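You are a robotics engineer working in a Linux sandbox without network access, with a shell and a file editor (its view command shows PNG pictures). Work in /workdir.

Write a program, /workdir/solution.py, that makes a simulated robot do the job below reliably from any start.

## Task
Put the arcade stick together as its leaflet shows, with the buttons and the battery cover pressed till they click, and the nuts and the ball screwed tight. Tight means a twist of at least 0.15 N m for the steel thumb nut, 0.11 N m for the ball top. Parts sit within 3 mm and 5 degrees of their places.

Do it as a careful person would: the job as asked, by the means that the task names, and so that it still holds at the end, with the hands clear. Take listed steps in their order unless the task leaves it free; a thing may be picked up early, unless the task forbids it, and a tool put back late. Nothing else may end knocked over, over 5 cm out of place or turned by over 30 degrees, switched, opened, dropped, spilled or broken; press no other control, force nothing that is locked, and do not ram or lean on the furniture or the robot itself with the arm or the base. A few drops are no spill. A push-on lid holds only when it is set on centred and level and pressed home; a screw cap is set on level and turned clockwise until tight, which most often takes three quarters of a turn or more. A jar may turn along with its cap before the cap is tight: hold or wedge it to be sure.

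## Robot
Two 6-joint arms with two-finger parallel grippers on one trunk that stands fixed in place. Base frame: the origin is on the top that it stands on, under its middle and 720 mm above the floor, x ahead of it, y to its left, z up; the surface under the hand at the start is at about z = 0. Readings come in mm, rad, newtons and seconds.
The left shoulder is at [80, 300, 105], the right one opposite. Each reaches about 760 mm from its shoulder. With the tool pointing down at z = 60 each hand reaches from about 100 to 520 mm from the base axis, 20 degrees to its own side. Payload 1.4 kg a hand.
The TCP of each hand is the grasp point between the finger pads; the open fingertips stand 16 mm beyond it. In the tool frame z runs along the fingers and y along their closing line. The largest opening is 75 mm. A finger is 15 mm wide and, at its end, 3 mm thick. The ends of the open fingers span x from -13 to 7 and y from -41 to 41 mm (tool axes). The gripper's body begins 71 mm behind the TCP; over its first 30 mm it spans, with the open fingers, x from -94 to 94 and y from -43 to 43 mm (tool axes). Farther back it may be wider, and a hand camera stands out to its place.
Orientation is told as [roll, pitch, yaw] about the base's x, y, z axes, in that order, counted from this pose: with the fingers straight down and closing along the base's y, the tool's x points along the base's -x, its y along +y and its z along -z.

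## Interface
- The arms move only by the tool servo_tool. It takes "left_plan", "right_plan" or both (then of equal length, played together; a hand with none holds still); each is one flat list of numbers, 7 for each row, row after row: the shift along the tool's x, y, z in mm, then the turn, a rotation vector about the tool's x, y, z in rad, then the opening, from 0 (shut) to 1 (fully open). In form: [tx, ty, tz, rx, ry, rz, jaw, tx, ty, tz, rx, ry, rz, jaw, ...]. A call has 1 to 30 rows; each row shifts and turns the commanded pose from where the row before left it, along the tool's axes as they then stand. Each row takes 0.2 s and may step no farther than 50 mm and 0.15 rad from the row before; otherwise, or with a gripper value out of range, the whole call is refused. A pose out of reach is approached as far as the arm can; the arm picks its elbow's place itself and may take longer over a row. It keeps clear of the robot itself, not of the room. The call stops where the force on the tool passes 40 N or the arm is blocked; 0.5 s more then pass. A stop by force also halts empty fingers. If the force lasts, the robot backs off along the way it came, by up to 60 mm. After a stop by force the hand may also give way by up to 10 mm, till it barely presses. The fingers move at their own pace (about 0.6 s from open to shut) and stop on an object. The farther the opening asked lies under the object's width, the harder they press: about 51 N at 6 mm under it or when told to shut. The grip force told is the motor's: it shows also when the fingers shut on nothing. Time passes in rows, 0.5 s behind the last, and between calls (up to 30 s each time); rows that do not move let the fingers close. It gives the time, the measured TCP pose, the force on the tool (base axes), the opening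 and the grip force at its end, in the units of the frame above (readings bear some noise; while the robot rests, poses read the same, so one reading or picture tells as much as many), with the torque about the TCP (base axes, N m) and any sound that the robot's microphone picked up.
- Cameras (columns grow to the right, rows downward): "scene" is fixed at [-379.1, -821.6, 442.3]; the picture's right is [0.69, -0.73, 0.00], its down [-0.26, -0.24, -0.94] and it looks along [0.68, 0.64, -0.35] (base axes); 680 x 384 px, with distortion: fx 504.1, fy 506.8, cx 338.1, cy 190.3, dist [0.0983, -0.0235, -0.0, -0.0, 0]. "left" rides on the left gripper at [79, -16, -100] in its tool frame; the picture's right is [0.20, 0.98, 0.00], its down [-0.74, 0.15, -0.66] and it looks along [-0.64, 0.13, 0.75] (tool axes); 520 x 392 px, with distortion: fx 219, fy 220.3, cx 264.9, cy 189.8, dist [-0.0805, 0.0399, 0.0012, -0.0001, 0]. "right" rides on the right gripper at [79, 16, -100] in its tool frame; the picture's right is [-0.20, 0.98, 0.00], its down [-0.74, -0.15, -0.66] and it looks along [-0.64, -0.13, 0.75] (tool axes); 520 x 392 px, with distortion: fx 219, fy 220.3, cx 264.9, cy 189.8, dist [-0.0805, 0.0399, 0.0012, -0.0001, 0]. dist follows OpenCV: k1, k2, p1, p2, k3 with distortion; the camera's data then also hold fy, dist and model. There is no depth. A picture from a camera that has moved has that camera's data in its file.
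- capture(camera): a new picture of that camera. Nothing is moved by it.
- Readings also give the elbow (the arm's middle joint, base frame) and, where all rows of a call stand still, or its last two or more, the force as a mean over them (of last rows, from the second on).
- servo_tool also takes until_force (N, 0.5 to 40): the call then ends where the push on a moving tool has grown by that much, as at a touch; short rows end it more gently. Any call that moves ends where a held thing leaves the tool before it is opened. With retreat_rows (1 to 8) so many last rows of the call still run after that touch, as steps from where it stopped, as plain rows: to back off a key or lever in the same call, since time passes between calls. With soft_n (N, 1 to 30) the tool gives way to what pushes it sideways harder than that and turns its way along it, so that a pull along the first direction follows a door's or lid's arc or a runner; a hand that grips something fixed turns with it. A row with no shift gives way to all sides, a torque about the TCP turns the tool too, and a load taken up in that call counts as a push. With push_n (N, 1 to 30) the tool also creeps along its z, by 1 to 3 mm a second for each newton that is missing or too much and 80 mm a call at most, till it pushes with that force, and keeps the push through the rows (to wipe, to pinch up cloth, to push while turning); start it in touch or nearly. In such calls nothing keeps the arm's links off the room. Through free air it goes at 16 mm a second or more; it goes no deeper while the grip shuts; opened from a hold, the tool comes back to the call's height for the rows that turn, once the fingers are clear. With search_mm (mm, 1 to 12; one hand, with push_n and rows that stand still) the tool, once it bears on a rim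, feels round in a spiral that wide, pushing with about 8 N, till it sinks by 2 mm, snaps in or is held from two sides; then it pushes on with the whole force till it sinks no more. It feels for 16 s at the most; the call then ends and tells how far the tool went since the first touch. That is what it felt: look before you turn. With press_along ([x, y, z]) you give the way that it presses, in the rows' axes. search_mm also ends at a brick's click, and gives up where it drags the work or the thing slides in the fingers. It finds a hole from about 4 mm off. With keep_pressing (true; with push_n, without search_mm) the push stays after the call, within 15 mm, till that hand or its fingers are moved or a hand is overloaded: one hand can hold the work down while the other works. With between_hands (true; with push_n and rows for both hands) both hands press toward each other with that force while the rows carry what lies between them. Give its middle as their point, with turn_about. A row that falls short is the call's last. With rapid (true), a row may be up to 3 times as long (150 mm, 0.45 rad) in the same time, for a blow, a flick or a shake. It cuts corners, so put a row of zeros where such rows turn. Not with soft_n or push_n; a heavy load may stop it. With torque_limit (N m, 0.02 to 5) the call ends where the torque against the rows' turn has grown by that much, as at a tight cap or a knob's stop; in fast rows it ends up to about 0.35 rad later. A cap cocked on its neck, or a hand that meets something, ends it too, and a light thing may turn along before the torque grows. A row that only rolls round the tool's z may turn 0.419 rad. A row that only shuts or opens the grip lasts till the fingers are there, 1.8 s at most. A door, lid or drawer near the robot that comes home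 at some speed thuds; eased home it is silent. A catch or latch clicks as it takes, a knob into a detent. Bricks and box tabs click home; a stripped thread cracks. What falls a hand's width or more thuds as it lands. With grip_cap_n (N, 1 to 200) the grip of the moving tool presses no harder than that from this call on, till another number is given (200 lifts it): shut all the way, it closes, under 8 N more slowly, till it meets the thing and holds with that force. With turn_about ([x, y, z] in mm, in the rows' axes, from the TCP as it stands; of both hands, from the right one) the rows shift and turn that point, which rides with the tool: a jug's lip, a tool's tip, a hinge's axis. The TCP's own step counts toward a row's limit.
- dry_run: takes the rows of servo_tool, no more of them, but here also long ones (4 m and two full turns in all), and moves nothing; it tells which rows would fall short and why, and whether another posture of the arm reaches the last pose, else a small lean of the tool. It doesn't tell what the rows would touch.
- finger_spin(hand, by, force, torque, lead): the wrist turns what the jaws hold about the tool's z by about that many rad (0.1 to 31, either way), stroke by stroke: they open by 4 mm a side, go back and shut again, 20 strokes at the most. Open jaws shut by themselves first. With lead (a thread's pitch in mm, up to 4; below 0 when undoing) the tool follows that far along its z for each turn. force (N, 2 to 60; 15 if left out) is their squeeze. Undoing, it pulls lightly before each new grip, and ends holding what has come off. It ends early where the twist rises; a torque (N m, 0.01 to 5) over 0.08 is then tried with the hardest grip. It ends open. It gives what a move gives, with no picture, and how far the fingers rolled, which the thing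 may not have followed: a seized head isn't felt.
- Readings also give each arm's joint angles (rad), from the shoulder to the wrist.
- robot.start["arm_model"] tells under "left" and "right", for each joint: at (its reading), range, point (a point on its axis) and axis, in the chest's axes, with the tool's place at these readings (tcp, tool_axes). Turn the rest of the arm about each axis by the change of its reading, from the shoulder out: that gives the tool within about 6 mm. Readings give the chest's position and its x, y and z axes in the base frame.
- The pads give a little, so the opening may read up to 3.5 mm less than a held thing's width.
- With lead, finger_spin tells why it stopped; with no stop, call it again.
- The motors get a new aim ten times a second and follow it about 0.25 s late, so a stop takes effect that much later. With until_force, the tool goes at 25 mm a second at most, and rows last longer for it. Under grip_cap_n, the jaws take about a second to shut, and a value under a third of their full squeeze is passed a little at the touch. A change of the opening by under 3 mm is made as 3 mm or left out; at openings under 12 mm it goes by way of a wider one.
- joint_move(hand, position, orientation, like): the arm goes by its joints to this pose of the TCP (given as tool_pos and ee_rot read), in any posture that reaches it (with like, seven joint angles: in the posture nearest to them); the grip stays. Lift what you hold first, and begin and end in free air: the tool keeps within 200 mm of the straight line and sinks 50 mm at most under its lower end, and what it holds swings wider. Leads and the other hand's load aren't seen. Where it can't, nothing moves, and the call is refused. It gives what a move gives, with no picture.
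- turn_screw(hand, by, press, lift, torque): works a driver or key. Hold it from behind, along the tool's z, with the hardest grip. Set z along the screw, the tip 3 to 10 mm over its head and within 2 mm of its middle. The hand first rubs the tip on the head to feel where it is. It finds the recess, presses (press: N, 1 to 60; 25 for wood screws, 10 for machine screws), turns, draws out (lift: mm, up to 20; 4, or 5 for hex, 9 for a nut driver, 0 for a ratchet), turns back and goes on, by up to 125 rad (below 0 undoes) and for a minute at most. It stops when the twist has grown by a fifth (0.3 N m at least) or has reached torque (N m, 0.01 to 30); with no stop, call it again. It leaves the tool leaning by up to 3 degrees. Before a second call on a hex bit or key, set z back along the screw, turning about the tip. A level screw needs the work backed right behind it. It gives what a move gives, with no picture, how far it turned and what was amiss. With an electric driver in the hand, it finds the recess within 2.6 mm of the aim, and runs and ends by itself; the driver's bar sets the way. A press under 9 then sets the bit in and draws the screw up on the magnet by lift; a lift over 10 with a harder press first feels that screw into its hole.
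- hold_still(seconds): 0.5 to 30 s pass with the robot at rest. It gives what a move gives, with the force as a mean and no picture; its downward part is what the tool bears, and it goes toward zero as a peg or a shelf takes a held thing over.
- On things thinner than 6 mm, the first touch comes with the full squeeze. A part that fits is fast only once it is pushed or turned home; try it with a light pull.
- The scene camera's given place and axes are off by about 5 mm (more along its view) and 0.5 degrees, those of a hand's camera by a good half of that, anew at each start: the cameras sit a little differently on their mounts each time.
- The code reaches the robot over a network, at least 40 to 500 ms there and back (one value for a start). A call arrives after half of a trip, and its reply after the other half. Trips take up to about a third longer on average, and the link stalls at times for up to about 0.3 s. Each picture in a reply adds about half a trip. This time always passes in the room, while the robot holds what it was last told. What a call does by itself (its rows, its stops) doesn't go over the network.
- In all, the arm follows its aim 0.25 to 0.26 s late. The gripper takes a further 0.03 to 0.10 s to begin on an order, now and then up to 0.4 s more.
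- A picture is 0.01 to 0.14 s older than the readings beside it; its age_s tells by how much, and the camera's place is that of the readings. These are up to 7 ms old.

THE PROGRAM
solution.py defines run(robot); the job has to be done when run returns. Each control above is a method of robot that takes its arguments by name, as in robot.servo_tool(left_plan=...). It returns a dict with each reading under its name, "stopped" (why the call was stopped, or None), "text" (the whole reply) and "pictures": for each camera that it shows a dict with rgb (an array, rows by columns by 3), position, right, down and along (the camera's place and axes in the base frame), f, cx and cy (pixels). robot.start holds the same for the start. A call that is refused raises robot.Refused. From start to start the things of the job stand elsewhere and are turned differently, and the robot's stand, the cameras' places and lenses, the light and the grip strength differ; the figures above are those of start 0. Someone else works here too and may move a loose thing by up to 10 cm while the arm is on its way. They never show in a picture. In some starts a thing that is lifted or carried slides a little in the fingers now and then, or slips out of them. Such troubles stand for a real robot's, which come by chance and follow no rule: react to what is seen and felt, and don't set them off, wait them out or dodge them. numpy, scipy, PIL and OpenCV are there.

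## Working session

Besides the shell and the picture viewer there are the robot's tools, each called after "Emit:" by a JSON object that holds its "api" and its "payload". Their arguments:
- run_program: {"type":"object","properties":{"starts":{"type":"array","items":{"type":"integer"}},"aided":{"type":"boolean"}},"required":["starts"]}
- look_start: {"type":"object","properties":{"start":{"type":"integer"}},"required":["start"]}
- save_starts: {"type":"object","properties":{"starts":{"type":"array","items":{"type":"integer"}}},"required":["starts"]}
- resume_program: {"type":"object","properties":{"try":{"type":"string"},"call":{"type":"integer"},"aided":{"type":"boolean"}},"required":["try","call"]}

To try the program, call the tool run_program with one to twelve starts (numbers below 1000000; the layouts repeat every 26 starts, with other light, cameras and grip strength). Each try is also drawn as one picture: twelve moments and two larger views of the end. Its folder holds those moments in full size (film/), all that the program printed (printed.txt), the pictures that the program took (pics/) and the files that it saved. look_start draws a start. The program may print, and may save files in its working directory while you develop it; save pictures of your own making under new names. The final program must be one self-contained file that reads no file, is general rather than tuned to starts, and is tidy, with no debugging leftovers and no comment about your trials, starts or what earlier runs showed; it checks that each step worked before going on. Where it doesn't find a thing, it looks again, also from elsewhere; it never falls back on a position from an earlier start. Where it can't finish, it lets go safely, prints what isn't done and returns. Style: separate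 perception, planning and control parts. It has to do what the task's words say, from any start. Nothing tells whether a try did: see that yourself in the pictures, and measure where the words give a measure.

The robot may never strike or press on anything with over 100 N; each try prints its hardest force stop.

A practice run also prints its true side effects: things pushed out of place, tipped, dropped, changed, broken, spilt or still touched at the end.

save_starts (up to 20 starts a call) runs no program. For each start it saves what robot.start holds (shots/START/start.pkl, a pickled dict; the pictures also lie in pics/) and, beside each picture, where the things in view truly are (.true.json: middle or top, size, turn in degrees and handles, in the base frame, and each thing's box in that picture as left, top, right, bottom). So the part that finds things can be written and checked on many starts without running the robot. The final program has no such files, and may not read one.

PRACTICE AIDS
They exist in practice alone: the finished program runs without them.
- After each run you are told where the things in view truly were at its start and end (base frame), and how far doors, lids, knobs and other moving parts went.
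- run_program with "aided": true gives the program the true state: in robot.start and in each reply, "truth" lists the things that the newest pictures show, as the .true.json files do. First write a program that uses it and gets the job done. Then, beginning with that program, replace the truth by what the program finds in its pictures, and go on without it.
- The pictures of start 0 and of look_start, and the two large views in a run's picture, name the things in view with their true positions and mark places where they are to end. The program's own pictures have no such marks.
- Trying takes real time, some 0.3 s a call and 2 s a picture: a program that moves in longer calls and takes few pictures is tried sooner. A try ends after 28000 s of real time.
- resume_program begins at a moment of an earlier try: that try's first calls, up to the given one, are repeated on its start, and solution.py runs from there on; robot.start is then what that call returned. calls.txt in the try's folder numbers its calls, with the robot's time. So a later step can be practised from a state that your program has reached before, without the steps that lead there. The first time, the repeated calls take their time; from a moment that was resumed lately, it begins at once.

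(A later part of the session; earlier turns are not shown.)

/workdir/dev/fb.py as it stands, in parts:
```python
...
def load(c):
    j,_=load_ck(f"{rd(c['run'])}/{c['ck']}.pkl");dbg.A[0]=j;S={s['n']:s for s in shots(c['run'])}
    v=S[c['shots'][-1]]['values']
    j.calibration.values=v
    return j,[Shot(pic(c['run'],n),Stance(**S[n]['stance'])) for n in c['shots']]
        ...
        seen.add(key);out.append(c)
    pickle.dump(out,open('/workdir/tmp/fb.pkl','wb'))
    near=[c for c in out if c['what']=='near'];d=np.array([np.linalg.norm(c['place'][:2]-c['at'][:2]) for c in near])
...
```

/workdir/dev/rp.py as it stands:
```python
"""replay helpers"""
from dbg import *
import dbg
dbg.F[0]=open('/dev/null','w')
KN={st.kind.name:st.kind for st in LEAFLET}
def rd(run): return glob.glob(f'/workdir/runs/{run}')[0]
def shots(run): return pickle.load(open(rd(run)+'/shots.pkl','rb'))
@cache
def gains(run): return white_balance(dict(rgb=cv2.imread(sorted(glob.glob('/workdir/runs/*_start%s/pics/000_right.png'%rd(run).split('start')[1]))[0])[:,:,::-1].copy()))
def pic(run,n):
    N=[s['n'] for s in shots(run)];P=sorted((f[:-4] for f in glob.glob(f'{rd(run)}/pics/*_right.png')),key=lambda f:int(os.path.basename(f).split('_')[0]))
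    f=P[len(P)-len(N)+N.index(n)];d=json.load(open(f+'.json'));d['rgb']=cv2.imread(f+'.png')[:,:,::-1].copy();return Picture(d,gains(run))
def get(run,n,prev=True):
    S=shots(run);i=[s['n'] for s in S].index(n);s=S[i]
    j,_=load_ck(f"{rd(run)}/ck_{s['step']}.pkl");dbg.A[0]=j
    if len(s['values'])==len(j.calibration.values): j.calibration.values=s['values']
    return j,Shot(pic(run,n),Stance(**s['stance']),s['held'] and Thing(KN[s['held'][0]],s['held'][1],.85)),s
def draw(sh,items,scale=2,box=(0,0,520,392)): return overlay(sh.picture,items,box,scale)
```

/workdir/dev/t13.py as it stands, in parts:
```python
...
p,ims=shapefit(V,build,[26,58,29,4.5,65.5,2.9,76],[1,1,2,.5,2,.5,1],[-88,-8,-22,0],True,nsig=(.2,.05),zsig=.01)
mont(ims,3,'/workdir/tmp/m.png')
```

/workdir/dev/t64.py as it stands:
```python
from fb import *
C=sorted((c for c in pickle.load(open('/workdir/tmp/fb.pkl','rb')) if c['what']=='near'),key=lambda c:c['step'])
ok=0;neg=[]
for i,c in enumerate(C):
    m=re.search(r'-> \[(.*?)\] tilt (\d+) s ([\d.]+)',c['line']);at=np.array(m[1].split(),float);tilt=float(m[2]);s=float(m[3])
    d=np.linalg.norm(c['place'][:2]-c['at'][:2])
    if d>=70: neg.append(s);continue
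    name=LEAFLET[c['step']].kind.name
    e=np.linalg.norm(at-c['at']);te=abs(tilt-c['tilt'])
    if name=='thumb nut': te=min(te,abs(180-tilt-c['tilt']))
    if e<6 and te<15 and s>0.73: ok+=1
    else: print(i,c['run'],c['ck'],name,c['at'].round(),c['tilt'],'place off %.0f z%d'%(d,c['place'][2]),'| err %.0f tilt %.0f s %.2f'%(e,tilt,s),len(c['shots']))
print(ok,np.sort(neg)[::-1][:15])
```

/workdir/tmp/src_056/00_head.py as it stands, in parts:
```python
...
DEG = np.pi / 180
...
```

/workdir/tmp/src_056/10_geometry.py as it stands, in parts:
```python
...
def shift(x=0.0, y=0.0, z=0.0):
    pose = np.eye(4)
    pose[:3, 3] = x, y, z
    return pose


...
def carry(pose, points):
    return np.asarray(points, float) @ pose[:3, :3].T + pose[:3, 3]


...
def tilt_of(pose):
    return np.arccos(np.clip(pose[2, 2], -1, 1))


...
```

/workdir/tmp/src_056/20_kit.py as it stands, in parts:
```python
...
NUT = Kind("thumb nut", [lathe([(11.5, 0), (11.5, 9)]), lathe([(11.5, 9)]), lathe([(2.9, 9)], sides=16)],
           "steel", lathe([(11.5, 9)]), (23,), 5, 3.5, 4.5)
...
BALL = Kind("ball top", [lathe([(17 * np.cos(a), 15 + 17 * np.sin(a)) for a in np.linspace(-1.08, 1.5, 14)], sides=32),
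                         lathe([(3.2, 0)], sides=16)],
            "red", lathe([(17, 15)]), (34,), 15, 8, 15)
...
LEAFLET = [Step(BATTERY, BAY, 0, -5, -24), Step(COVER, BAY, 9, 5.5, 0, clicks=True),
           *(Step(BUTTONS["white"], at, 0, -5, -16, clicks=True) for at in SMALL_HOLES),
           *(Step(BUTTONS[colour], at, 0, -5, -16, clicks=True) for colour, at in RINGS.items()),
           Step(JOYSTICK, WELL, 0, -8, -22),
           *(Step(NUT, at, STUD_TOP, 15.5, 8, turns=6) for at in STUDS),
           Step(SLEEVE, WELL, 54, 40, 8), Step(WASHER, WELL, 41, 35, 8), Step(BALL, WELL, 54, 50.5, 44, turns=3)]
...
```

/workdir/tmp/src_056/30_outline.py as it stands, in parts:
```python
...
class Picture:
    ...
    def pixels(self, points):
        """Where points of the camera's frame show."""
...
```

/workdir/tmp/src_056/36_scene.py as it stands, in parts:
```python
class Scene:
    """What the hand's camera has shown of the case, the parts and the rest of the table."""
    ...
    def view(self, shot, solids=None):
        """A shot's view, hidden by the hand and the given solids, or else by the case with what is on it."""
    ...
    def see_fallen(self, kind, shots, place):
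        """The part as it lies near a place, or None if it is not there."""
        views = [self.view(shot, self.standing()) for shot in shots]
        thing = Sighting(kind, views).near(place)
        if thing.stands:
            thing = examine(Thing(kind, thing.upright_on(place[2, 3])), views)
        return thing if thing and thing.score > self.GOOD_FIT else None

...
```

```bash
cd /workdir && cat dev/dbg.py dev/drop.py && cat tmp/debug_solution.py && cat dev/build.sh && OMP_NUM_THREADS=1 python dev/t64.py 2>&1 | tail -40
```

```text
"""debug wrapper: logs, checkpoints, resume"""
import lib,time,io,traceback
from lib import *
F=[None];N=[0];SH=[];TRUTH=[None];A=[None]
def log(*a):
    if F[0] is None: F[0]=open('debug.txt','a')
    print(*a,file=F[0],flush=True)
lib.log=log
class Rob:
    def __init__(s,r): s.r=r;s.start=r.start;s.Refused=r.Refused
    def __getattr__(s,n):
        f=getattr(s.r,n)
        def g(**k):
            x=f(**k);N[0]+=1
            if n=='capture': TRUTH[0]=x.get('truth')
            return x
        return g
import re
def notes(r): return [l for l in r['text'].split('\n') if l and not re.match(r'(left_|right_|chest|clock|truth|right joints allow|left joints allow)',l)]
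D=[0]
def wrap_(cls,name,after=None,before=None):
    f=getattr(cls,name)
    def g(s,*a,**k):
        if before: before(s,*a,**k)
        r=f(s,*a,**k)
        if after: after(s,r,*a,**k)
        return r
    setattr(cls,name,g)
def fmt(P): return f"{P[:3,3].round(1)} yaw {yaw_of(P)/DEG:.1f} tilt {tilt_of(P)/DEG:.1f}"
def fmth(P): return f"{P[:3,3].round(2)} axis {(P[:3,2]/DEG).round(1)[:2]}"
def a_send(s,r,aims,opening=None,**k):
    T=s.tool;x=''
    j=A[0]
    if j and j.hand.held and j.todo and j.calibration.knows_case:
        d=inverse(j.calibration.case()@shift(*j.todo[0].place))@T@j.hand.held.pose
        if np.hypot(*d[:2,3])<15: x=f' part {d[:3,3].round(1)}'
    log(f"    #{N[0]} t{s.reply['clock']:.0f} n{len(aims)} tcp {T[:3,3].round(1)} y{yaw_of(T@FINGERS_DOWN)/DEG:.0f} F {s.force} Mz {s.twist} w {s.width} g {s.reply['right_grasp_force']}{x}",k or '',notes(s.reply) or '')
wrap_(Arm,'send',a_send)
def a_shoot(s,r):
    SH.append(dict(n=N[0],stance=r.stance.__dict__,held=r.held and (r.held.kind.name,r.held.pose),values=s.arm.calibration.values.copy(),truth=TRUTH[0],step=len(LEAFLET)-len(A[0].todo)))
    log(f'  shot #{N[0]}')
wrap_(Hand,'shoot',a_shoot)
wrap_(Hand,'settle',lambda s,r,goal,*a,**k:log('  settled %.1f %.1f'%s.miss(goal)))
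wrap_(Hand,'comes_off',lambda s,r:log('  comes_off',r))
wrap_(Hand,'feel_in',lambda s,r,*a,**k:log('  feel_in',r))
wrap_(Scene,'see_case',lambda s,r,sh:log('  case',None if r is None else (step_of(inverse(s.calibration.case())@r)/[1,1,1,DEG,DEG,DEG]).round(2),'places',(len(s.calibration.values)-24)//3))
wrap_(Scene,'see_grasped',lambda s,r,sh,t:log('  grasped',fmth(r.pose),'%.2f'%r.score))
wrap_(Scene,'see_held',lambda s,r,sh:log('  held','same' if r is sh.held else 'SLID '+fmth(r.pose)+' %.2f'%r.score))
wrap_(Scene,'see_mounted',lambda s,r,*a:log('  mounted',r.kind.name,fmt(r.pose),'%.2f'%r.score))
OLD={}
def b_stock(s,*a): OLD.clear();OLD.update({t:t.pose for t in s.loose})
def a_stock(s,r,*a):
    k=A[0].todo[0].kind
    log('  stock',len(s.loose),'/',len(A[0].todo),*[f'NEW {t.kind.name} {t.pose[:2,3].round()} {t.score:.2f};' for t in s.loose if t not in OLD],*[f'LOST {t.kind.name};' for t in OLD if t not in s.loose],*[f'{t.kind.name} d {(t.pose-OLD[t])[:2,3].round(1)};' for t in s.loose if t in OLD and (t.kind is k or apart(t.pose,OLD[t])>3)])
wrap_(Scene,'take_stock',a_stock,b_stock)
def a_grasp(s,r,t,st):
    T=t.pose@r;log('  grasp at',t.pose[:2,3].round(),'roll %.0f lean %.0f clear %.0f strain %.1f'%(wrap(yaw_of(T@FINGERS_DOWN)-bearing(T))/DEG,np.arcsin(r[2,0])/DEG*-1,s.clearance(T,t.kind.width(r)+12,s.obstacles(t.pose,t)),s.strain(T)),'r %.0f foot %.0f skew %.0f'%(reach(T),s.foot_room(T),t.kind.skew(r)/DEG),'off',carry(r,[0,0,FINGER_TIP])[:2].round(),'AWKWARD'*bool(t.kind.awkward(r)))
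wrap_(Planner,'grasp',a_grasp)
wrap_(Planner,'drag',lambda s,r,t:log('  DRAG',t.pose[:2,3].round(),r[1],'roll %.0f tilt %.0f'%(wrap(yaw_of(r[0]@FINGERS_DOWN)-bearing(r[0]))/DEG,tilt_of(r[0]@FINGERS_DOWN)/DEG)))
wrap_(Planner,'stroke',lambda s,r,*a:log('  stroke %.0f'%(2*r[1]/DEG)))
wrap_(Arm,'may_pass',lambda s,r,w,o=None:log('  may_pass',r,'#%d'%N[0],'r %.0f'%reach(tool_at(w[-1])),o))
wrap_(Hand,'turn_till_tight',lambda s,r,*a:log('  turns %.1f'%r))
wrap_(Assembly,'set_down',lambda s,r:log('  SETDOWN',fmt(s.scene.loose[0].pose)))
wrap_(Scene,'traces',lambda s,r,*a:log('  FALL traces',[p[:3,3].round().astype(int).tolist() for p in r[:8]],len(r)))
def fmtf(t): return t and f"{carry(t.pose,[0,0,t.kind.height/2]).round(1)} tilt {tilt_of(t.pose)/DEG:.0f} s {t.score:.2f}"
wrap_(Sighting,'near',lambda s,r,p:log('  FALL near',p[:3,3].round(),'views',len(s.views),'->',fmtf(r),'#%d'%N[0]))
wrap_(Scene,'see_fallen',lambda s,r,*a:log('  FALL seen',fmtf(r)))
wrap_(Planner,'waist_grasp',lambda s,r,t:log('  FALL waist lean %.0f rel %.0f roll %.0f open %.0f'%(tilt_of(r[0]@FINGERS_DOWN)/DEG,tilt_of(inverse(t.pose)@r[0]@FINGERS_DOWN)/DEG,wrap(yaw_of(r[0]@FINGERS_DOWN)-bearing(r[0]))/DEG,r[1])))
def a_put(s,r): log('  FALL put',fmtf(r));tell_truth(s)
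wrap_(Assembly,'put_away',a_put)
RC=[0]
def b_rec(s,k): RC[0]+=1;checkpoint(s,f'r{RC[0]}')
wrap_(Assembly,'track_down',None,b_rec)
wrap_(Assembly,'stand_up',lambda s,r,t:log('  FALL RECOVERED',t.kind.name))
wrap_(Assembly,'look_again',lambda s,r,t:log('  FALL again',fmtf(r)))
wrap_(Assembly,'take_off',None,lambda s,*a:log('  FALL TAKE OFF'))
STATIC={}
def _reg():
    for i,st in enumerate(LEAFLET): STATIC[f's{i}']=st;STATIC[f'k{i}']=st.kind
_reg();BYID={id(v):k for k,v in STATIC.items()}
class Pk(pickle.Pickler):
    def persistent_id(s,o): return 'robot' if isinstance(o,Rob) else 'fv' if s.slim and type(o) is list and o and isinstance(o[0],View) else BYID.get(id(o))
def load_ck(path,robot=None):
    class Up(pickle.Unpickler):
        def persistent_load(s,p): return robot if p=='robot' else load_ck(os.path.dirname(path)+'/first_views.pkl') if p=='fv' else STATIC[p]
    Picture.gains=Arm.gains=np.ones(3,np.float32)
    return Up(open(path,'rb')).load()
def checkpoint(j,name):
    r=j.arm.reply;j.arm.reply={k:v for k,v in r.items() if k!='pictures'}
    if not os.path.exists('first_views.pkl'):
        import copy;V=[copy.copy(v) for v in j.scene.first_views]
        for v in V: v._plane=None,None,None
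        p=Pk(open('first_views.pkl','wb'));p.slim=False;p.dump(V);del p
    p=Pk(open(f'ck_{name}.pkl','wb'));p.slim=True;p.dump((j,N[0]));del p;log(f'CHECKPOINT ck_{name} call {N[0]}')
def truth_line(j):
    T=TRUTH[0] or [];c=[t for t in T if 'case' in t['name']]
    if c:
        C=upright(*c[0]['centre'][:2],46,c[0]['yaw']*DEG)
        return [(t['name'],carry(inverse(C),t['centre'])[:2].round(1),t['foot_top_z'][0]-46,t['tilt']) for t in T if t['foot_top_z'][0]>5]
def b_mount(s,st):
    i=LEAFLET.index(st);log(f"=== {i} {st.kind.name} t {s.arm.reply['clock']}");checkpoint(s,i);save()
wrap_(Assembly,'mount',None,b_mount)
wrap_(Assembly,'finish',None,lambda s,st,*a:st.turns and checkpoint(s,f'{LEAFLET.index(st)}s'))
_init=Trouble.__init__
def tell_truth(j):
    for cam in ('scene','right'):
        T=j.arm.robot.r.capture(camera=cam).get('truth') or [];N[0]+=1
        log('  TRUTH',cam,[(t['name'],t['centre'],t['foot_top_z'],t['yaw'],t['tilt']) for t in T if j.todo[0].kind.name.split()[0] in t['name']+' thumb'*('nut' in t['name']) or 'case' in t['name']])
        if cam=='right': SH.append(dict(n=N[0],stance=j.arm.stance.__dict__,held=None,values=j.calibration.values.copy(),truth=T,step=len(LEAFLET)-len(j.todo)))
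def t_init(s,*a):
    _init(s,*a);log('  TROUBLE',*a)
    if A[0] and A[0].todo and re.search('slipped|stands|thread|tight|go in|go home|case',a[0]): tell_truth(A[0])
_mount=Assembly.mount
GO_ON=[False];LAST=[15]
def mount_on(s,st):
    if LEAFLET.index(st)>LAST[0]: return
    try: _mount(s,st)
    except Trouble as t:
        log('  GAVEUP',t);print('GAVEUP',t)
        if st.kind is JOYSTICK or not GO_ON[0]: raise
        if s.hand.held: s.set_down()
Assembly.mount=mount_on
Trouble.__init__=t_init
def save(): pickle.dump(SH,open('shots.pkl','wb'))
def go(robot,ck=None,prep=None):
    rob=Rob(robot);init=Assembly.__init__
    def ini(s,r):
        A[0]=s
        if ck:
            j,N[0]=load_ck(ck,rob);s.__dict__=j.__dict__;s.survey=lambda:None
            if prep: prep(s)
        else: init(s,r)
    Assembly.__init__=ini
    if ck:
        gs=lambda s:{k:v for k,v in s.__dict__.items() if k!='survey'};Assembly.__getstate__=gs
    try: lib.run(rob)
    except BaseException: log(traceback.format_exc());raise
    finally: save();print('clock',A[0].arm.reply['clock'],'calls',N[0])
"""practice only: lets parts fall in mid-carry, to try the recovery"""
from dbg import *
import dbg
def let_fall(j,step,rng):
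    hand,arm=j.hand,j.arm
    yaw=j.planner.placing(step,hand.held.pose);goal=j.calibration.case()@upright(*step.place,step.entry+20,yaw)@inverse(hand.held.pose)
    W=[j.calibration.joints(p) for p in j.planner.route(arm.tool,j.planner.raised(goal,max(TRAVEL_HEIGHT,goal[2,3])))]
    aims=[arm.aim]
    for w in W: aims+=arm._between(aims[-1],w+arm.bias,40.)
    aims=aims[1:31];k=int(rng.integers(min(4,len(aims)-1),len(aims)));aims=aims[:k+2]
    P=np.array(arm._plan(aims)).reshape(-1,7);P[k:,6]=min(1,(arm.width+8)/75)
    arm._take(arm.robot.servo_tool(right_plan=P.ravel().tolist()));arm.aim=aims[-1];arm.opening=P[-1,6]*75
    if arm.reply['stopped']: arm.aim,arm.bias=arm.joints.copy(),np.zeros(6)
    hand.held=None;log('  DROPPED row',k,'of',len(aims),fmt(arm.tool));arm.grip(0);arm.rest()
def go(robot,p=0.6,last=15,only=None):
    rng=np.random.default_rng(int(abs(robot.start['right_tool_pos'][0])*1000));todo={i for i in range(16) if rng.random()<p} if only is None else set(only)
    ins=Assembly.insert;dbg.LAST[0]=last
    def insert(s,st):
        i=LEAFLET.index(st)
        if i in todo:
            todo.remove(i);let_fall(s,st,rng);raise Lost(f'practice: {i} {st.kind.name} slipped')
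        return ins(s,st)
    Assembly.insert=insert
    dbg.go(robot)
import sys
sys.path.insert(0,'/workdir/dev')
import dbg
def run(robot): dbg.go(robot)
#!/bin/sh
cd /workdir; cat src/*.py > solution.py; python3 -c "import ast,sys;ast.parse(open('solution.py').read())"; wc -l solution.py
11 045_start115 ck_r2 battery pack [ -26. -104.   15.] 90 place off 26 z0 | err 13 tilt 152 s 0.67 4
15 053_start312 ck_r1 battery pack [322.   6.  17.] 0 place off 6 z0 | err 34 tilt 149 s 0.21 4
26 041_start2 ck_r1 battery cover [ 211. -116.   53.] 0 place off 27 z0 | err 27 tilt 72 s 0.60 4
35 041_start9 ck_r1 white button [ 336. -282.   60.] 0 place off 26 z0 | err 49 tilt 30 s 0.00 4
36 045_start108 ck_r1 white button [ 312. -287.   54.] 40 place off 3 z46 | err 11 tilt 91 s 0.62 4
42 041_start0 ck_r2 white button [ 427. -541.   15.] 121 place off 20 z0 | err 7 tilt 119 s 0.88 4
55 045_start118 ck_r1 white button [ 355. -322.   46.] 0 place off 3 z46 | err 18 tilt 111 s 0.48 4
58 045_start128 ck_r2 white button [ 369. -560.   14.] 80 place off 24 z0 | err 1 tilt 79 s 0.72 4
65 041_start13 ck_r3 green button [ 521. -226.   14.] 177 place off 12 z0 | err 2 tilt 147 s 0.76 4
66 041_start13 ck_r3 green button [ 460. -482.   16.] 80 place off 17 z0 | err 42 tilt 167 s 0.36 4
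67 041_start13 ck_r3 green button [ 460. -482.   16.] 80 place off 53 z0 | err 57 tilt 82 s 0.91 4
81 045_start112 ck_r1 red button [ 308. -349.   14.] 180 place off 11 z0 | err 3 tilt 150 s 0.76 4
93 045_start123 ck_r1 purple button [ 212. -249.   50.] 48 place off 4 z46 | err 15 tilt 102 s 0.54 4
94 045_start128 ck_r4 purple button [ 290. -238.   53.] 29 place off 3 z46 | err 4 tilt 8 s 0.57 4
97 041_start5 ck_r5 orange button [ 233. -130.   38.] 80 place off 7 z46 | err 35 tilt 105 s 0.50 4
108 041_start2 ck_r2 joystick unit [ 276. -119.   75.] 78 place off 34 z46 | err 5 tilt 88 s 0.61 4
109 041_start2 ck_r2 joystick unit [ 276. -119.   75.] 78 place off 52 z46 | err 30 tilt 105 s 0.47 4
111 041_start3 ck_r4 joystick unit [ 452. -144.   38.] 0 place off 46 z0 | err 18 tilt 0 s 0.47 4
116 045_start119 ck_r1 joystick unit [ 322. -132.   84.] 0 place off 57 z0 | err 52 tilt 120 s 0.33 4
117 045_start119 ck_r1 joystick unit [ 322. -132.   84.] 0 place off 42 z46 | err 44 tilt 0 s 0.49 4
124 045_start128 ck_r7 joystick unit [ 496. -153.   38.] 0 place off 44 z0 | err 17 tilt 0 s 0.52 4
134 041_start10 ck_r5 thumb nut [ 249. -274.   11.] 90 place off 5 z0 | err 3 tilt 106 s 0.64 4
160 045_start125 ck_r4 shaft sleeve [ 232. -114.   71.] 0 place off 1 z46 | err 7 tilt 1 s 0.80 4
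162 045_start122 ck_r4 dust washer [231. -12.   6.] 180 place off 10 z0 | err 8 tilt 3 s 0.72 4
98 [0.6  0.57 0.56 0.56 0.52 0.51 0.5  0.5  0.5  0.49 0.49 0.49 0.46 0.45 0.45]
```

```bash
cd /workdir && ls runs/057_start432 && cat runs/057_start432/printed.txt | head -20 && ls runs/057_start432/pics | tail -70 | grep png | tr '\n' ' ' && tail -5 runs/057_start432/calls.txt | cut -c1-300; cat src/55_hand.py
```

```text
calls.txt
film
film.png
pics
printed.txt
solution.py
Trying again: the joystick unit slipped out of the fingers.
Trying again: the joystick unit is not in sight.
Trying again: no joystick unit stands on the table.
Trying again: the joystick unit is not in sight.
Trying again: no joystick unit stands on the table.
Trying again: the joystick unit is not in sight.
Stopped: the joystick unit could not be set in. Not done: joystick unit, thumb nut, thumb nut, shaft sleeve, dust washer, ball top.
888_right.png 891_right.png 894_right.png 897_right.png 900_right.png 905_right.png 908_right.png 911_right.png 914_right.png 918_right.png 921_right.png 924_right.png 927_right.png 933_right.png 936_right.png 939_right.png 942_right.png 945_right.png 948_right.png 951_right.png 954_right.png 957_right.png 960_right.png 965_right.png 968_right.png 971_right.png 975_right.png 978_right.png 981_right.png 984_right.png 987_right.png 990_right.png 993_right.png 996_right.png 999_right.png 1009 1842.4 s capture
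1010 1873.4 s servo_tool
1011 1874.4 s hold_still
1012 1879.0 s servo_tool
1013 1880.1 s hold_still


class Hand:
    """Takes the tool through poses of the world, and feels what it meets."""
    SQUEEZE = 40.0
    TIGHT = 0.32    # N m; about twice what the task asks, since the joints' friction shows in the reading

    def __init__(self, arm, planner):
        self.arm, self.planner, self.held = arm, planner, None

    def shoot(self):
        return Shot(self.arm.capture(), self.arm.stance, self.held)

    def go(self, poses, **options):
        """Tells whether the move was ended by the torque limit."""
        joints = [self.arm.calibration.joints(pose) for pose in poses]
        if min(map(joint_room, joints)) < 0:
            raise Trouble("a place is out of reach")
        return self._check(self.arm.move(joints, **options))

    def _check(self, stopped):
        if self.held and ("left the tool" in (stopped or "") or self.arm.width < 0.5 * self.held.kind.grip_widths[0]):
            name, self.held = self.held.kind.name, None
            raise Lost(f"the {name} slipped out of the fingers")
        if stopped and "torque" not in stopped:
            raise Trouble(f"the arm was stopped ({stopped})")
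        return bool(stopped)

    def travel(self, goal, **options):
        self.go(self.planner.route(self.arm.tool, goal), **options)

    def withdraw(self):
        with suppress(Trouble):
            self.go(self.planner.way_out(self.arm.tool))

    def glide(self, goal, pace=12.0, **options):
        """Goes along a straight line."""
        start = self.arm.tool
        step = step_of(inverse(start) @ goal)
        parts = int(max(np.linalg.norm(step[:3]) / 12, np.linalg.norm(step[3:]) / 0.12)) + 1
        self.go([start @ nudge(step * (i + 1) / parts) for i in range(parts)], pace=pace, **options)

    def rise(self, by, **options):
        self.go([self.planner.raised(self.arm.tool, self.arm.tool[2, 3] + by * share) for share in (0.3, 0.6, 1.0)],
                pace=12.0, **options)

    def miss(self, goal):
        """How far the fingertips are beside and above where they should be."""
        x, y, z = carry(self.arm.tool, [0, 0, FINGER_TIP]) - carry(goal, [0, 0, FINGER_TIP])
        return np.hypot(x, y), z

    def settle(self, goal, beside, above, tries=4, **options):
        """Goes to a pose, and again till the fingertips are that near to it."""
        self.glide(goal, 8.0, **options)
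        for _ in range(tries):
            if (np.abs(self.miss(goal)) < (beside, above)).all():
                break
            self.glide(goal, 3.0)

    def shut(self, kind, grasp, squeeze=SQUEEZE):
        """Tells whether the fingers met something as wide as that part."""
        self.arm.grip(0, grip_cap_n=squeeze)
        return -3.5 - 25 * kind.skew(grasp) < self.arm.width - kind.width(grasp) < 1.5 + 8 * kind.skew(grasp)

    def take_hold(self, thing):
        self.arm.grip(0, grip_cap_n=self.SQUEEZE)
        self.held = Thing(thing.kind, inverse(self.arm.tool) @ thing.pose)

    def let_go(self, margin=10.0):
        """Takes the load off the part and opens."""
        self.held = None
        self.arm.relax()
        self.arm.grip(self.arm.width + margin)

    def feel_in(self, inside):
        """Lowers the held part to just under a pose; tells whether it got there."""
        self.glide(shift(z=-4.5) @ inside, 4.0, touching=True)
        if 0 <= self.miss(inside)[1] < 2.5:
            self.press(6)
        return self.miss(inside)[1] < 0

    def comes_off(self):
        """Pulls lightly at the held part; tells whether it rose, or else has caught on a thread."""
        goal = shift(z=8) @ self.arm.tool
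        self.glide(goal, 4.0, touching=True)
        if self.miss(goal)[1] > -6 or self.arm.force[2] > -2.5:
            return True
        self.arm.relax()
        return False

    def press(self, force):
        self._check(self.arm.move([self.arm.joints], push=force))

    def rolled(self, middle):
        return step_of(inverse(middle) @ self.arm.tool)[5]

    def roll(self, middle, angle, **options):
        """Turns about the axis of a pose, till the tool stands so far clockwise of it."""
        now = self.rolled(middle)
        return self.go([middle @ turn(2, a) for a in np.linspace(now, angle, int(abs(angle - now) / 0.13) + 2)[1:]],
                       **options)

    def turn_till_tight(self, kind, middle, half, most):
        """Screws a part down stroke by stroke, and then in small steps; gives the turns after which it was tight."""
        drag, turned, stiff = [0.05], 0.0, False
        if abs(self.rolled(middle)) > half:
            self.travel(shift(z=kind.rise + 12) @ middle @ turn(2, -half))
            self.settle(shift(z=kind.rise + 8) @ middle @ turn(2, -half), 1.5, 2.5)
        while turned < 2 * np.pi * most:
            self.roll(shift(z=1) @ middle, -half)
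            self.settle(middle @ turn(2, -half), 1.5, 1.2, 2)
            if not self.shut(kind, middle, 200.0 if stiff else 25.0):
                raise Trouble(f"the {kind.name} is not on its thread")
            if stiff:
                for angle in np.arange(4, 46, 3.5) * DEG:
                    self.go([middle @ turn(2, angle - half)], touching=True)
                    if self.arm.twist - np.median(drag) > self.TIGHT:
                        self.let_go(8.0)
                        return turned / (2 * np.pi)
                stiff = False
            else:
                stiff = self.roll(shift(z=-1) @ middle, half, touching=True, torque_limit=0.12)
                drag += [] if stiff else [self.arm.twist]
            turned += self.rolled(middle) + half
            self.let_go(8.0)
        return np.inf
```

```bash
cd /workdir && cat dev/fo.py && OMP_NUM_THREADS=1 python dev/fo.py 04 05 2>&1 | cut -c1-230 | tail -90
```

```text
import sys,glob,re
rows=[]
for pat in sys.argv[1:]:
  for f in sorted(glob.glob(f'/workdir/runs/{pat}*/debug.txt')):
    cur=None
    for l in open(f):
        if l.startswith('==='): cur=None;head=l.split(' t ')[0][4:]
        if 'TROUBLE' in l and 'slipped' in l and cur is None:
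            cur=dict(run=f.split('/')[-2],head=head,truth=None,ev='',ok=True,ck=None);rows.append(cur)
        elif cur:
            if 'TRUTH' in l and not cur['ev']:
                T=[t for t in eval(l[l.index('['):]) if 'case' not in t[0] and (t[0].split()[0] in head or 'nut' in t[0]) and ('cover' in t[0])==('cover' in head)]
                if len(T)>len(cur['truth'] or []): cur['truth']=[([int(v) for v in t[1]],t[4]) for t in T]
            for pat_,c in (('FALL traces \[\]','0'),('FALL traces \[\[','T'),('FALL seen None','x'),('FALL seen \[','S'),('FALL waist','w'),('RECOVERED','R'),('was stopped','!'),('no way','?'),('TROUBLE.*slipped','L'),('not go in','n'),('not go home','h')):
                if re.search(pat_,l): cur['ev']+=c
            if 'GAVEUP' in l: cur['ok']=False
rows.sort(key=lambda r:int(r['head'].split()[0]))
for r in rows: print(r['run'].replace('start',''),r['head'],'OK ' if r['ok'] else 'BAD',r['ev'][:24],r['truth'])
print(sum(r['ok'] for r in rows),len(rows))
/workdir/dev/fo.py:14: SyntaxWarning: invalid escape sequence '\['
  for pat_,c in (('FALL traces \[\]','0'),('FALL traces \[\[','T'),('FALL seen None','x'),('FALL seen \[','S'),('FALL waist','w'),('RECOVERED','R'),('was stopped','!'),('no way','?'),('TROUBLE.*slipped','L'),('not go in','n'),('no
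/workdir/dev/fo.py:14: SyntaxWarning: invalid escape sequence '\['
  for pat_,c in (('FALL traces \[\]','0'),('FALL traces \[\[','T'),('FALL seen None','x'),('FALL seen \[','S'),('FALL waist','w'),('RECOVERED','R'),('was stopped','!'),('no way','?'),('TROUBLE.*slipped','L'),('not go in','n'),('no
/workdir/dev/fo.py:14: SyntaxWarning: invalid escape sequence '\['
  for pat_,c in (('FALL traces \[\]','0'),('FALL traces \[\[','T'),('FALL seen None','x'),('FALL seen \[','S'),('FALL waist','w'),('RECOVERED','R'),('was stopped','!'),('no way','?'),('TROUBLE.*slipped','L'),('not go in','n'),('no
040_15 0 battery pack OK   [([283, -484, 15], 90)]
040_17 0 battery pack OK   [([430, -429, 17], 0)]
041_3 0 battery pack BAD TSwSwSwSwSwSwLTSwL0 [([319, -393, 15], 90)]
041_6 0 battery pack OK  TSwSwSR [([138, -508, 15], 90)]
045_115 0 battery pack BAD TSw!TSw!!x!!!!!!!!!!0!!! [([321, -378, 15], 90)]
045_128 0 battery pack OK  TSwSR [([380, -180, 61], 90)]
053_241 0 battery pack OK  0 [([117, -496, 17], 179)]
053_312 0 battery pack BAD TSwxTxxxxxxTxxxxxxTxxxxx [([143, -514, 15], 90)]
040_15 1 battery cover OK   [([212, -403, 7], 180)]
040_17 1 battery cover OK   [([235, -417, 7], 0)]
041_13 1 battery cover BAD Txxxxx [([114, -255, 20], 113)]
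041_2 1 battery cover BAD Txxxxx [([221, -116, 53], 0)]
041_7 1 battery cover OK  TSR [([316, -335, 53], 0)]
040_15 2 white button OK   [([320, -528, 14], 0), ([381, -336, 14], 80)]
040_17 2 white button OK   [([353, -648, 14], 180), ([406, -534, 14], 0)]
041_10 2 white button BAD 0 [([331, -518, 14], 0), ([465, -303, 14], 180)]
041_5 2 white button BAD Txxx [([327, -415, 14], 0), ([371, -534, 14], 0)]
041_9 2 white button BAD Tx [([292, -527, 14], 0), ([335, -284, 60], 0)]
045_108 2 white button BAD Txx!!!! [([305, -283, 54], 40), ([341, -531, 14], 0)]
040_15 3 white button OK   [([306, -272, 45], 0), ([290, -487, 14], 80)]
041_0 3 white button BAD TSwSwSwSwLTSwSwSwSwSwSwS [([446, -458, 14], 80), ([311, -260, 45], 0)]
041_13 3 white button OK  TxxSwSwSR [([226, -99, 14], 180), ([398, -218, 45], 0)]
041_5 3 white button BAD Tx [([327, -415, 14], 0), ([200, -309, 37], 173)]
041_6 3 white button OK  TSR [([263, -560, 14], 0), ([300, -274, 45], 0)]
041_7 3 white button OK  TSR [([442, -280, 14], 0), ([353, -280, 45], 0)]
045_118 3 white button BAD TxTxTx [([363, -319, 46], 0), ([362, -274, 45], 0)]
045_125 3 white button OK  TSwSR [([320, -257, 45], 0), ([526, -541, 14], 80)]
045_128 3 white button OK  TxxxxTxSwSwSR [([362, -560, 14], 80), ([396, -210, 45], 0)]
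040_15 4 green button BAD  [([246, -303, 44], 0)]
040_17 4 green button OK   [([384, -347, 14], 0)]
041_10 4 green button OK  TSR [([221, -470, 14], 0)]
041_13 4 green button OK  TSwxTSwSR [([518, -224, 14], 177)]
041_5 4 green button BAD TS?? [([503, -433, 17], 93)]
045_118 4 green button OK  TSR [([328, -424, 14], 0)]
045_125 4 green button OK  TSwLTSwSR [([445, -460, 16], 80)]
040_15 5 yellow button BAD  [([474, -270, 17], 118)]
040_17 5 yellow button OK   [([311, -306, 60], 0)]
041_10 5 yellow button BAD TS?? [([539, -578, 16], 80)]
041_9 5 yellow button OK  TSwSR [([383, -435, 16], 80)]
045_120 5 yellow button OK  TSR [([419, -416, 14], 0)]
041_0 6 red button OK  TSR [([297, -305, 60], 0)]
041_12 6 red button OK  TSR [([308, -478, 14], 0)]
041_6 6 red button OK  TSR [([263, -236, 60], 0)]
045_112 6 red button OK  TSwSwSR [([308, -350, 14], 180)]
052_249 6 red button OK  TSR [([294, -395, 14], 0)]
041_0 7 purple button OK  TSR [([464, -415, 14], 0)]
041_5 7 purple button BAD TSwSRnnnnn [([456, -489, 16], 80)]
041_6 7 purple button OK  TSwSR [([420, -393, 16], 80)]
041_9 7 purple button OK  TSR [([411, -383, 14], 0)]
045_108 7 purple button OK  TSwSR [([398, -433, 16], 80)]
045_123 7 purple button BAD TxTxTx [([221, -254, 50], 48)]
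045_128 7 purple button BAD TxTxTx [([283, -238, 53], 29)]
041_0 8 orange button OK  TSwSR [([461, -350, 16], 80)]
041_5 8 orange button BAD Tx [([230, -129, 38], 80)]
041_6 8 orange button BAD TSw!! [([133, -104, 16], 80)]
045_112 8 orange button BAD 000 [([522, -219, 23], 109)]
041_0 9 blue button OK  TSwSwSR [([223, -417, 17], 118)]
041_7 9 blue button OK  TSwSwSR [([280, -407, 14], 180)]
041_10 10 joystick unit OK  TSR [([412, -127, 84], 0)]
041_2 10 joystick unit BAD Txxxxx [([286, -119, 75], 78)]
041_3 10 joystick unit OK  TxSR [([447, -148, 38], 0)]
041_5 10 joystick unit BAD TxSwSRnnn? [([238, -161, 84], 57)]
045_119 10 joystick unit BAD TxxxxxTxxxxxTxxxxx [([321, -133, 84], 0)]
045_128 10 joystick unit OK  TxSR [([489, -153, 38], 0)]
041_10 11 thumb nut BAD Txxxxx [([238, -273, 11], 90), ([362, 31, 5], 0)]
041_7 11 thumb nut BAD TxxSwSR [([190, 61, 11], 90), ([478, 6, 5], 0)]
041_9 12 thumb nut OK  TxxSR [([213, -115, 58], 0), ([372, -23, 5], 0)]
045_108 12 thumb nut OK  TxxSwSR [([295, 17, 11], 90), ([205, -122, 58], 0)]
041_7 13 shaft sleeve OK  TSR [([506, 85, 17], 0)]
041_9 13 shaft sleeve OK  TSR [([297, -52, 17], 0)]
045_118 13 shaft sleeve OK  TSwSw!TSwSR [([256, -1, 8], 90)]
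045_122 13 shaft sleeve BAD TSwSw!TxTx [([246, -25, 8], 90)]
045_125 13 shaft sleeve OK  TSRn [([238, -113, 71], 0)]
041_13 14 dust washer OK  TSR [([224, 26, 6], 0)]
045_122 14 dust washer BAD TxxxxTxxxTxxxxx [([245, -10, 6], 180)]
045_123 14 dust washer OK  TSRh [([140, -16, 6], 0)]
045_125 14 dust washer OK  TSR [([177, -9, 6], 0)]
045_128 14 dust washer BAD Txx!xTxxxxTxxxx [([335, -56, 87], 33)]
041_12 15 ball top BAD Tx [([523, 66, 16], 135)]
041_13 15 ball top BAD Tx None
045_118 15 ball top OK  TSR [([355, -54, 16], 0)]
045_123 15 ball top OK  TSR [([453, 38, 16], 0)]
50 82
```

```bash
cd /workdir && cat > dev/t65.py <<'EOF'
"""montage of the close views of some benchmark cases"""
from fb import *
C=sorted((c for c in pickle.load(open('/workdir/tmp/fb.pkl','rb')) if c['what']=='near'),key=lambda c:c['step'])
rows=[]
for i in map(int,sys.argv[1:]):
    c=C[i];j,sh=load(c);row=[]
    for s in sh:
        v=j.scene.view(s,());p=s.picture.pixels(carry(v.back,c['at']));R=95 if c['step']==10 else 45
        M=np.float32([[1,0,R-p[0]],[0,1,R-p[1]]]);im=cv2.resize(cv2.warpAffine(s.picture.rgb,M,(2*R,2*R)),(270,270),interpolation=cv2.INTER_CUBIC)
        cv2.putText(im,str(i),(3,18),0,.6,(255,255,0),2);row.append(im)
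    rows.append(np.hstack(row+[np.zeros_like(row[0])]*(4-len(row))))
cv2.imwrite('/workdir/tmp/m.png',np.vstack(rows)[:,:,::-1])
EOF
OMP_NUM_THREADS=1 python dev/t65.py 108 117 111 36
```

```text
(no output)
```

View /workdir/tmp/m.png

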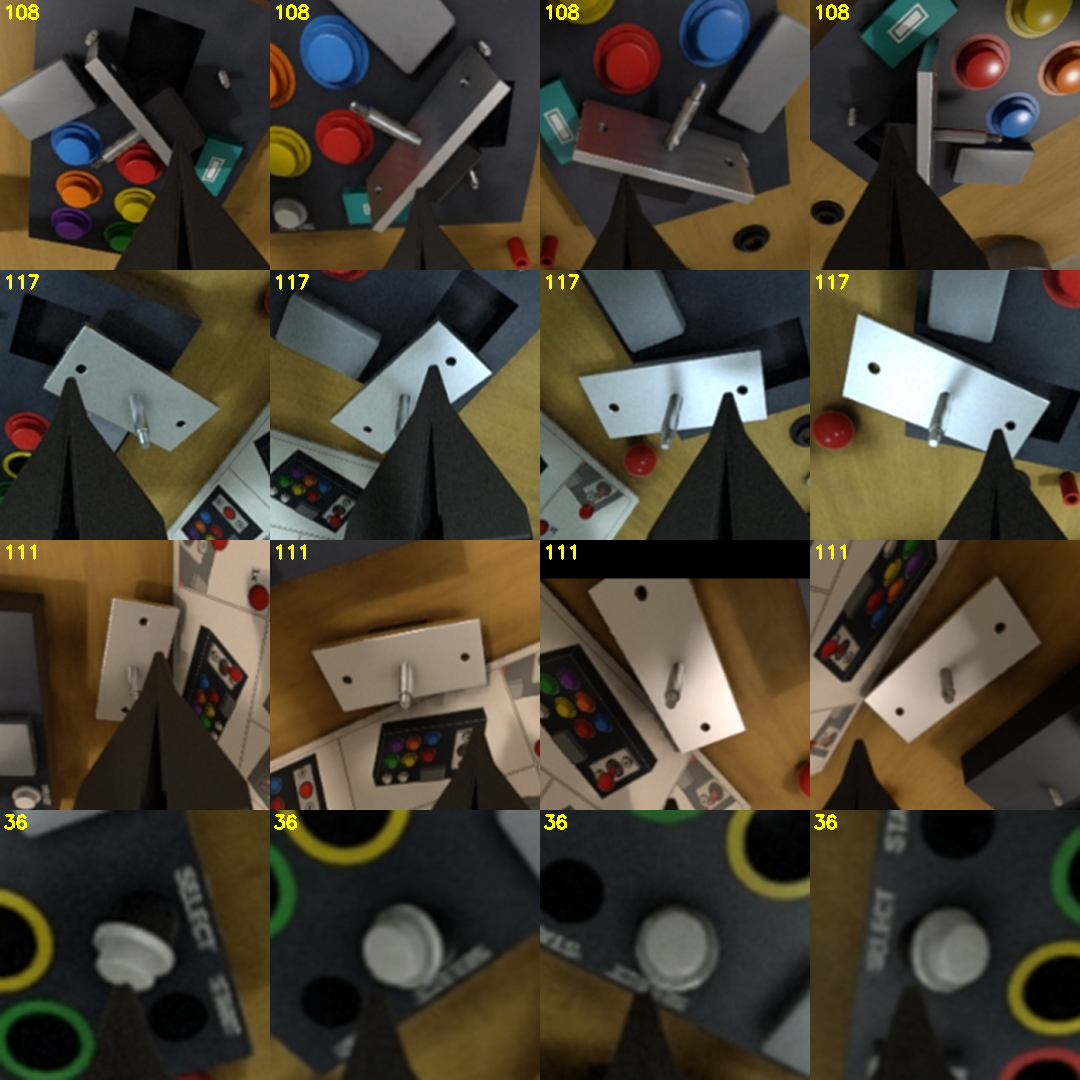

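```bash
cd /workdir && cat > dev/t66.py <<'EOF'
"""see_fallen benchmark: t66.py patch.py|- which..."""
from fb import *
import multiprocessing as mp
if sys.argv[1]!='-': exec(open(sys.argv[1]).read())
C=sorted((c for c in pickle.load(open('/workdir/tmp/fb.pkl','rb')) if c['what']=='near'),key=lambda c:c['step'])
Scene.GOOD_FIT=-1;Scene.FAIR_FIT=-1
def one(i):
    c=C[i];j,sh=load(c);kind=LEAFLET[c['step']].kind;t0=time.time()
    t=j.scene.see_fallen(kind,sh,shift(*c['place']));dt=time.time()-t0
    d=np.linalg.norm(c['place'][:2]-c['at'][:2])
    if t is None: return i,d,999,999,0,dt,0,None
    tilt=tilt_of(t.pose)/DEG;te=abs(tilt-c['tilt'])
    if kind is NUT: te=min(te,abs(180-tilt-c['tilt']))
    if kind is BALL: te=min(te,abs(c['tilt']-tilt))
    return i,d,np.linalg.norm(carry(t.pose,[0,0,kind.height/2])-c['at']),te,t.score,dt,tilt,t.pose
HARD=[11,15,26,35,36,42,55,58,65,66,67,81,93,94,97,108,109,111,116,117,124,134,160,162]
if __name__=='__main__':
    D=[np.linalg.norm(c['place'][:2]-c['at'][:2]) for c in C]
    I=[]
    for a in sys.argv[2:]:
        I+=HARD if a=='hard' else [i for i,d in enumerate(D) if d<70 and i not in HARD] if a=='easy' else [i for i,d in enumerate(D) if d>=70] if a=='neg' else [int(a)]
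    R=mp.Pool(2).map(one,I,1);pickle.dump(R,open('/workdir/tmp/t66.pkl','wb'))
    for i,d,e,te,s,dt,tilt,_ in R:
        c=C[i];good=e<6 and te<15
        if len(I)<26 or (d<70 and not(good and s>.73)) or (not good and s>.58):
            print(i,LEAFLET[c['step']].kind.name,c['at'].round(),c['tilt'],'off %.0f z%d | err %.0f tilt %.0f s %.2f t %.0f'%(d,c['place'][2],e,tilt,s,dt),'ok' if good else 'WRONG')
    for th in (.62,.66,.7,.73): print(th,'right',sum(e<6 and te<15 and s>th for i,d,e,te,s,*_ in R),'wrong',sum(not(e<6 and te<15) and s>th for i,d,e,te,s,*_ in R),end='; ')
    print('of',len(R),'t %.1f'%np.mean([r[5] for r in R]))
EOF
time OMP_NUM_THREADS=1 python dev/t66.py - hard
```

```text
11 battery pack [ -26. -104.   15.] 90 off 26 z0 | err 13 tilt 156 s 0.67 t 59 WRONG
15 battery pack [322.   6.  17.] 0 off 6 z0 | err 34 tilt 136 s 0.17 t 51 WRONG
26 battery cover [ 211. -116.   53.] 0 off 27 z0 | err 26 tilt 72 s 0.63 t 49 WRONG
35 white button [ 336. -282.   60.] 0 off 26 z0 | err 49 tilt 30 s 0.00 t 15 WRONG
36 white button [ 312. -287.   54.] 40 off 3 z46 | err 13 tilt 106 s 0.58 t 22 WRONG
42 white button [ 427. -541.   15.] 121 off 20 z0 | err 7 tilt 119 s 0.88 t 22 WRONG
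55 white button [ 355. -322.   46.] 0 off 3 z46 | err 18 tilt 111 s 0.48 t 23 WRONG
58 white button [ 369. -560.   14.] 80 off 24 z0 | err 1 tilt 79 s 0.72 t 22 ok
65 green button [ 521. -226.   14.] 177 off 12 z0 | err 2 tilt 157 s 0.76 t 20 WRONG
66 green button [ 460. -482.   16.] 80 off 17 z0 | err 42 tilt 164 s 0.35 t 24 WRONG
67 green button [ 460. -482.   16.] 80 off 53 z0 | err 57 tilt 82 s 0.91 t 19 WRONG
81 red button [ 308. -349.   14.] 180 off 11 z0 | err 3 tilt 150 s 0.76 t 22 WRONG
93 purple button [ 212. -249.   50.] 48 off 4 z46 | err 15 tilt 102 s 0.54 t 21 WRONG
94 purple button [ 290. -238.   53.] 29 off 3 z46 | err 9 tilt 0 s 0.48 t 21 WRONG
97 orange button [ 233. -130.   38.] 80 off 7 z46 | err 28 tilt 131 s 0.45 t 23 WRONG
108 joystick unit [ 276. -119.   75.] 78 off 34 z46 | err 5 tilt 88 s 0.61 t 90 ok
109 joystick unit [ 276. -119.   75.] 78 off 52 z46 | err 31 tilt 105 s 0.45 t 86 WRONG
111 joystick unit [ 452. -144.   38.] 0 off 46 z0 | err 16 tilt 0 s 0.52 t 87 WRONG
116 joystick unit [ 322. -132.   84.] 0 off 57 z0 | err 44 tilt 104 s 0.33 t 81 WRONG
117 joystick unit [ 322. -132.   84.] 0 off 42 z46 | err 43 tilt 0 s 0.44 t 83 WRONG
124 joystick unit [ 496. -153.   38.] 0 off 44 z0 | err 16 tilt 0 s 0.57 t 81 WRONG
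134 thumb nut [ 249. -274.   11.] 90 off 5 z0 | err 3 tilt 106 s 0.64 t 20 WRONG
160 shaft sleeve [ 232. -114.   71.] 0 off 1 z46 | err 9 tilt 0 s 0.87 t 22 WRONG
162 dust washer [231. -12.   6.] 180 off 10 z0 | err 3 tilt 0 s 0.51 t 21 WRONG
0.62 right 1 wrong 8; 0.66 right 1 wrong 6; 0.7 right 1 wrong 5; 0.73 right 0 wrong 5; of 24 t 41.0
real	8m25.629s
user	15m47.867s
sys	0m0.934s
```

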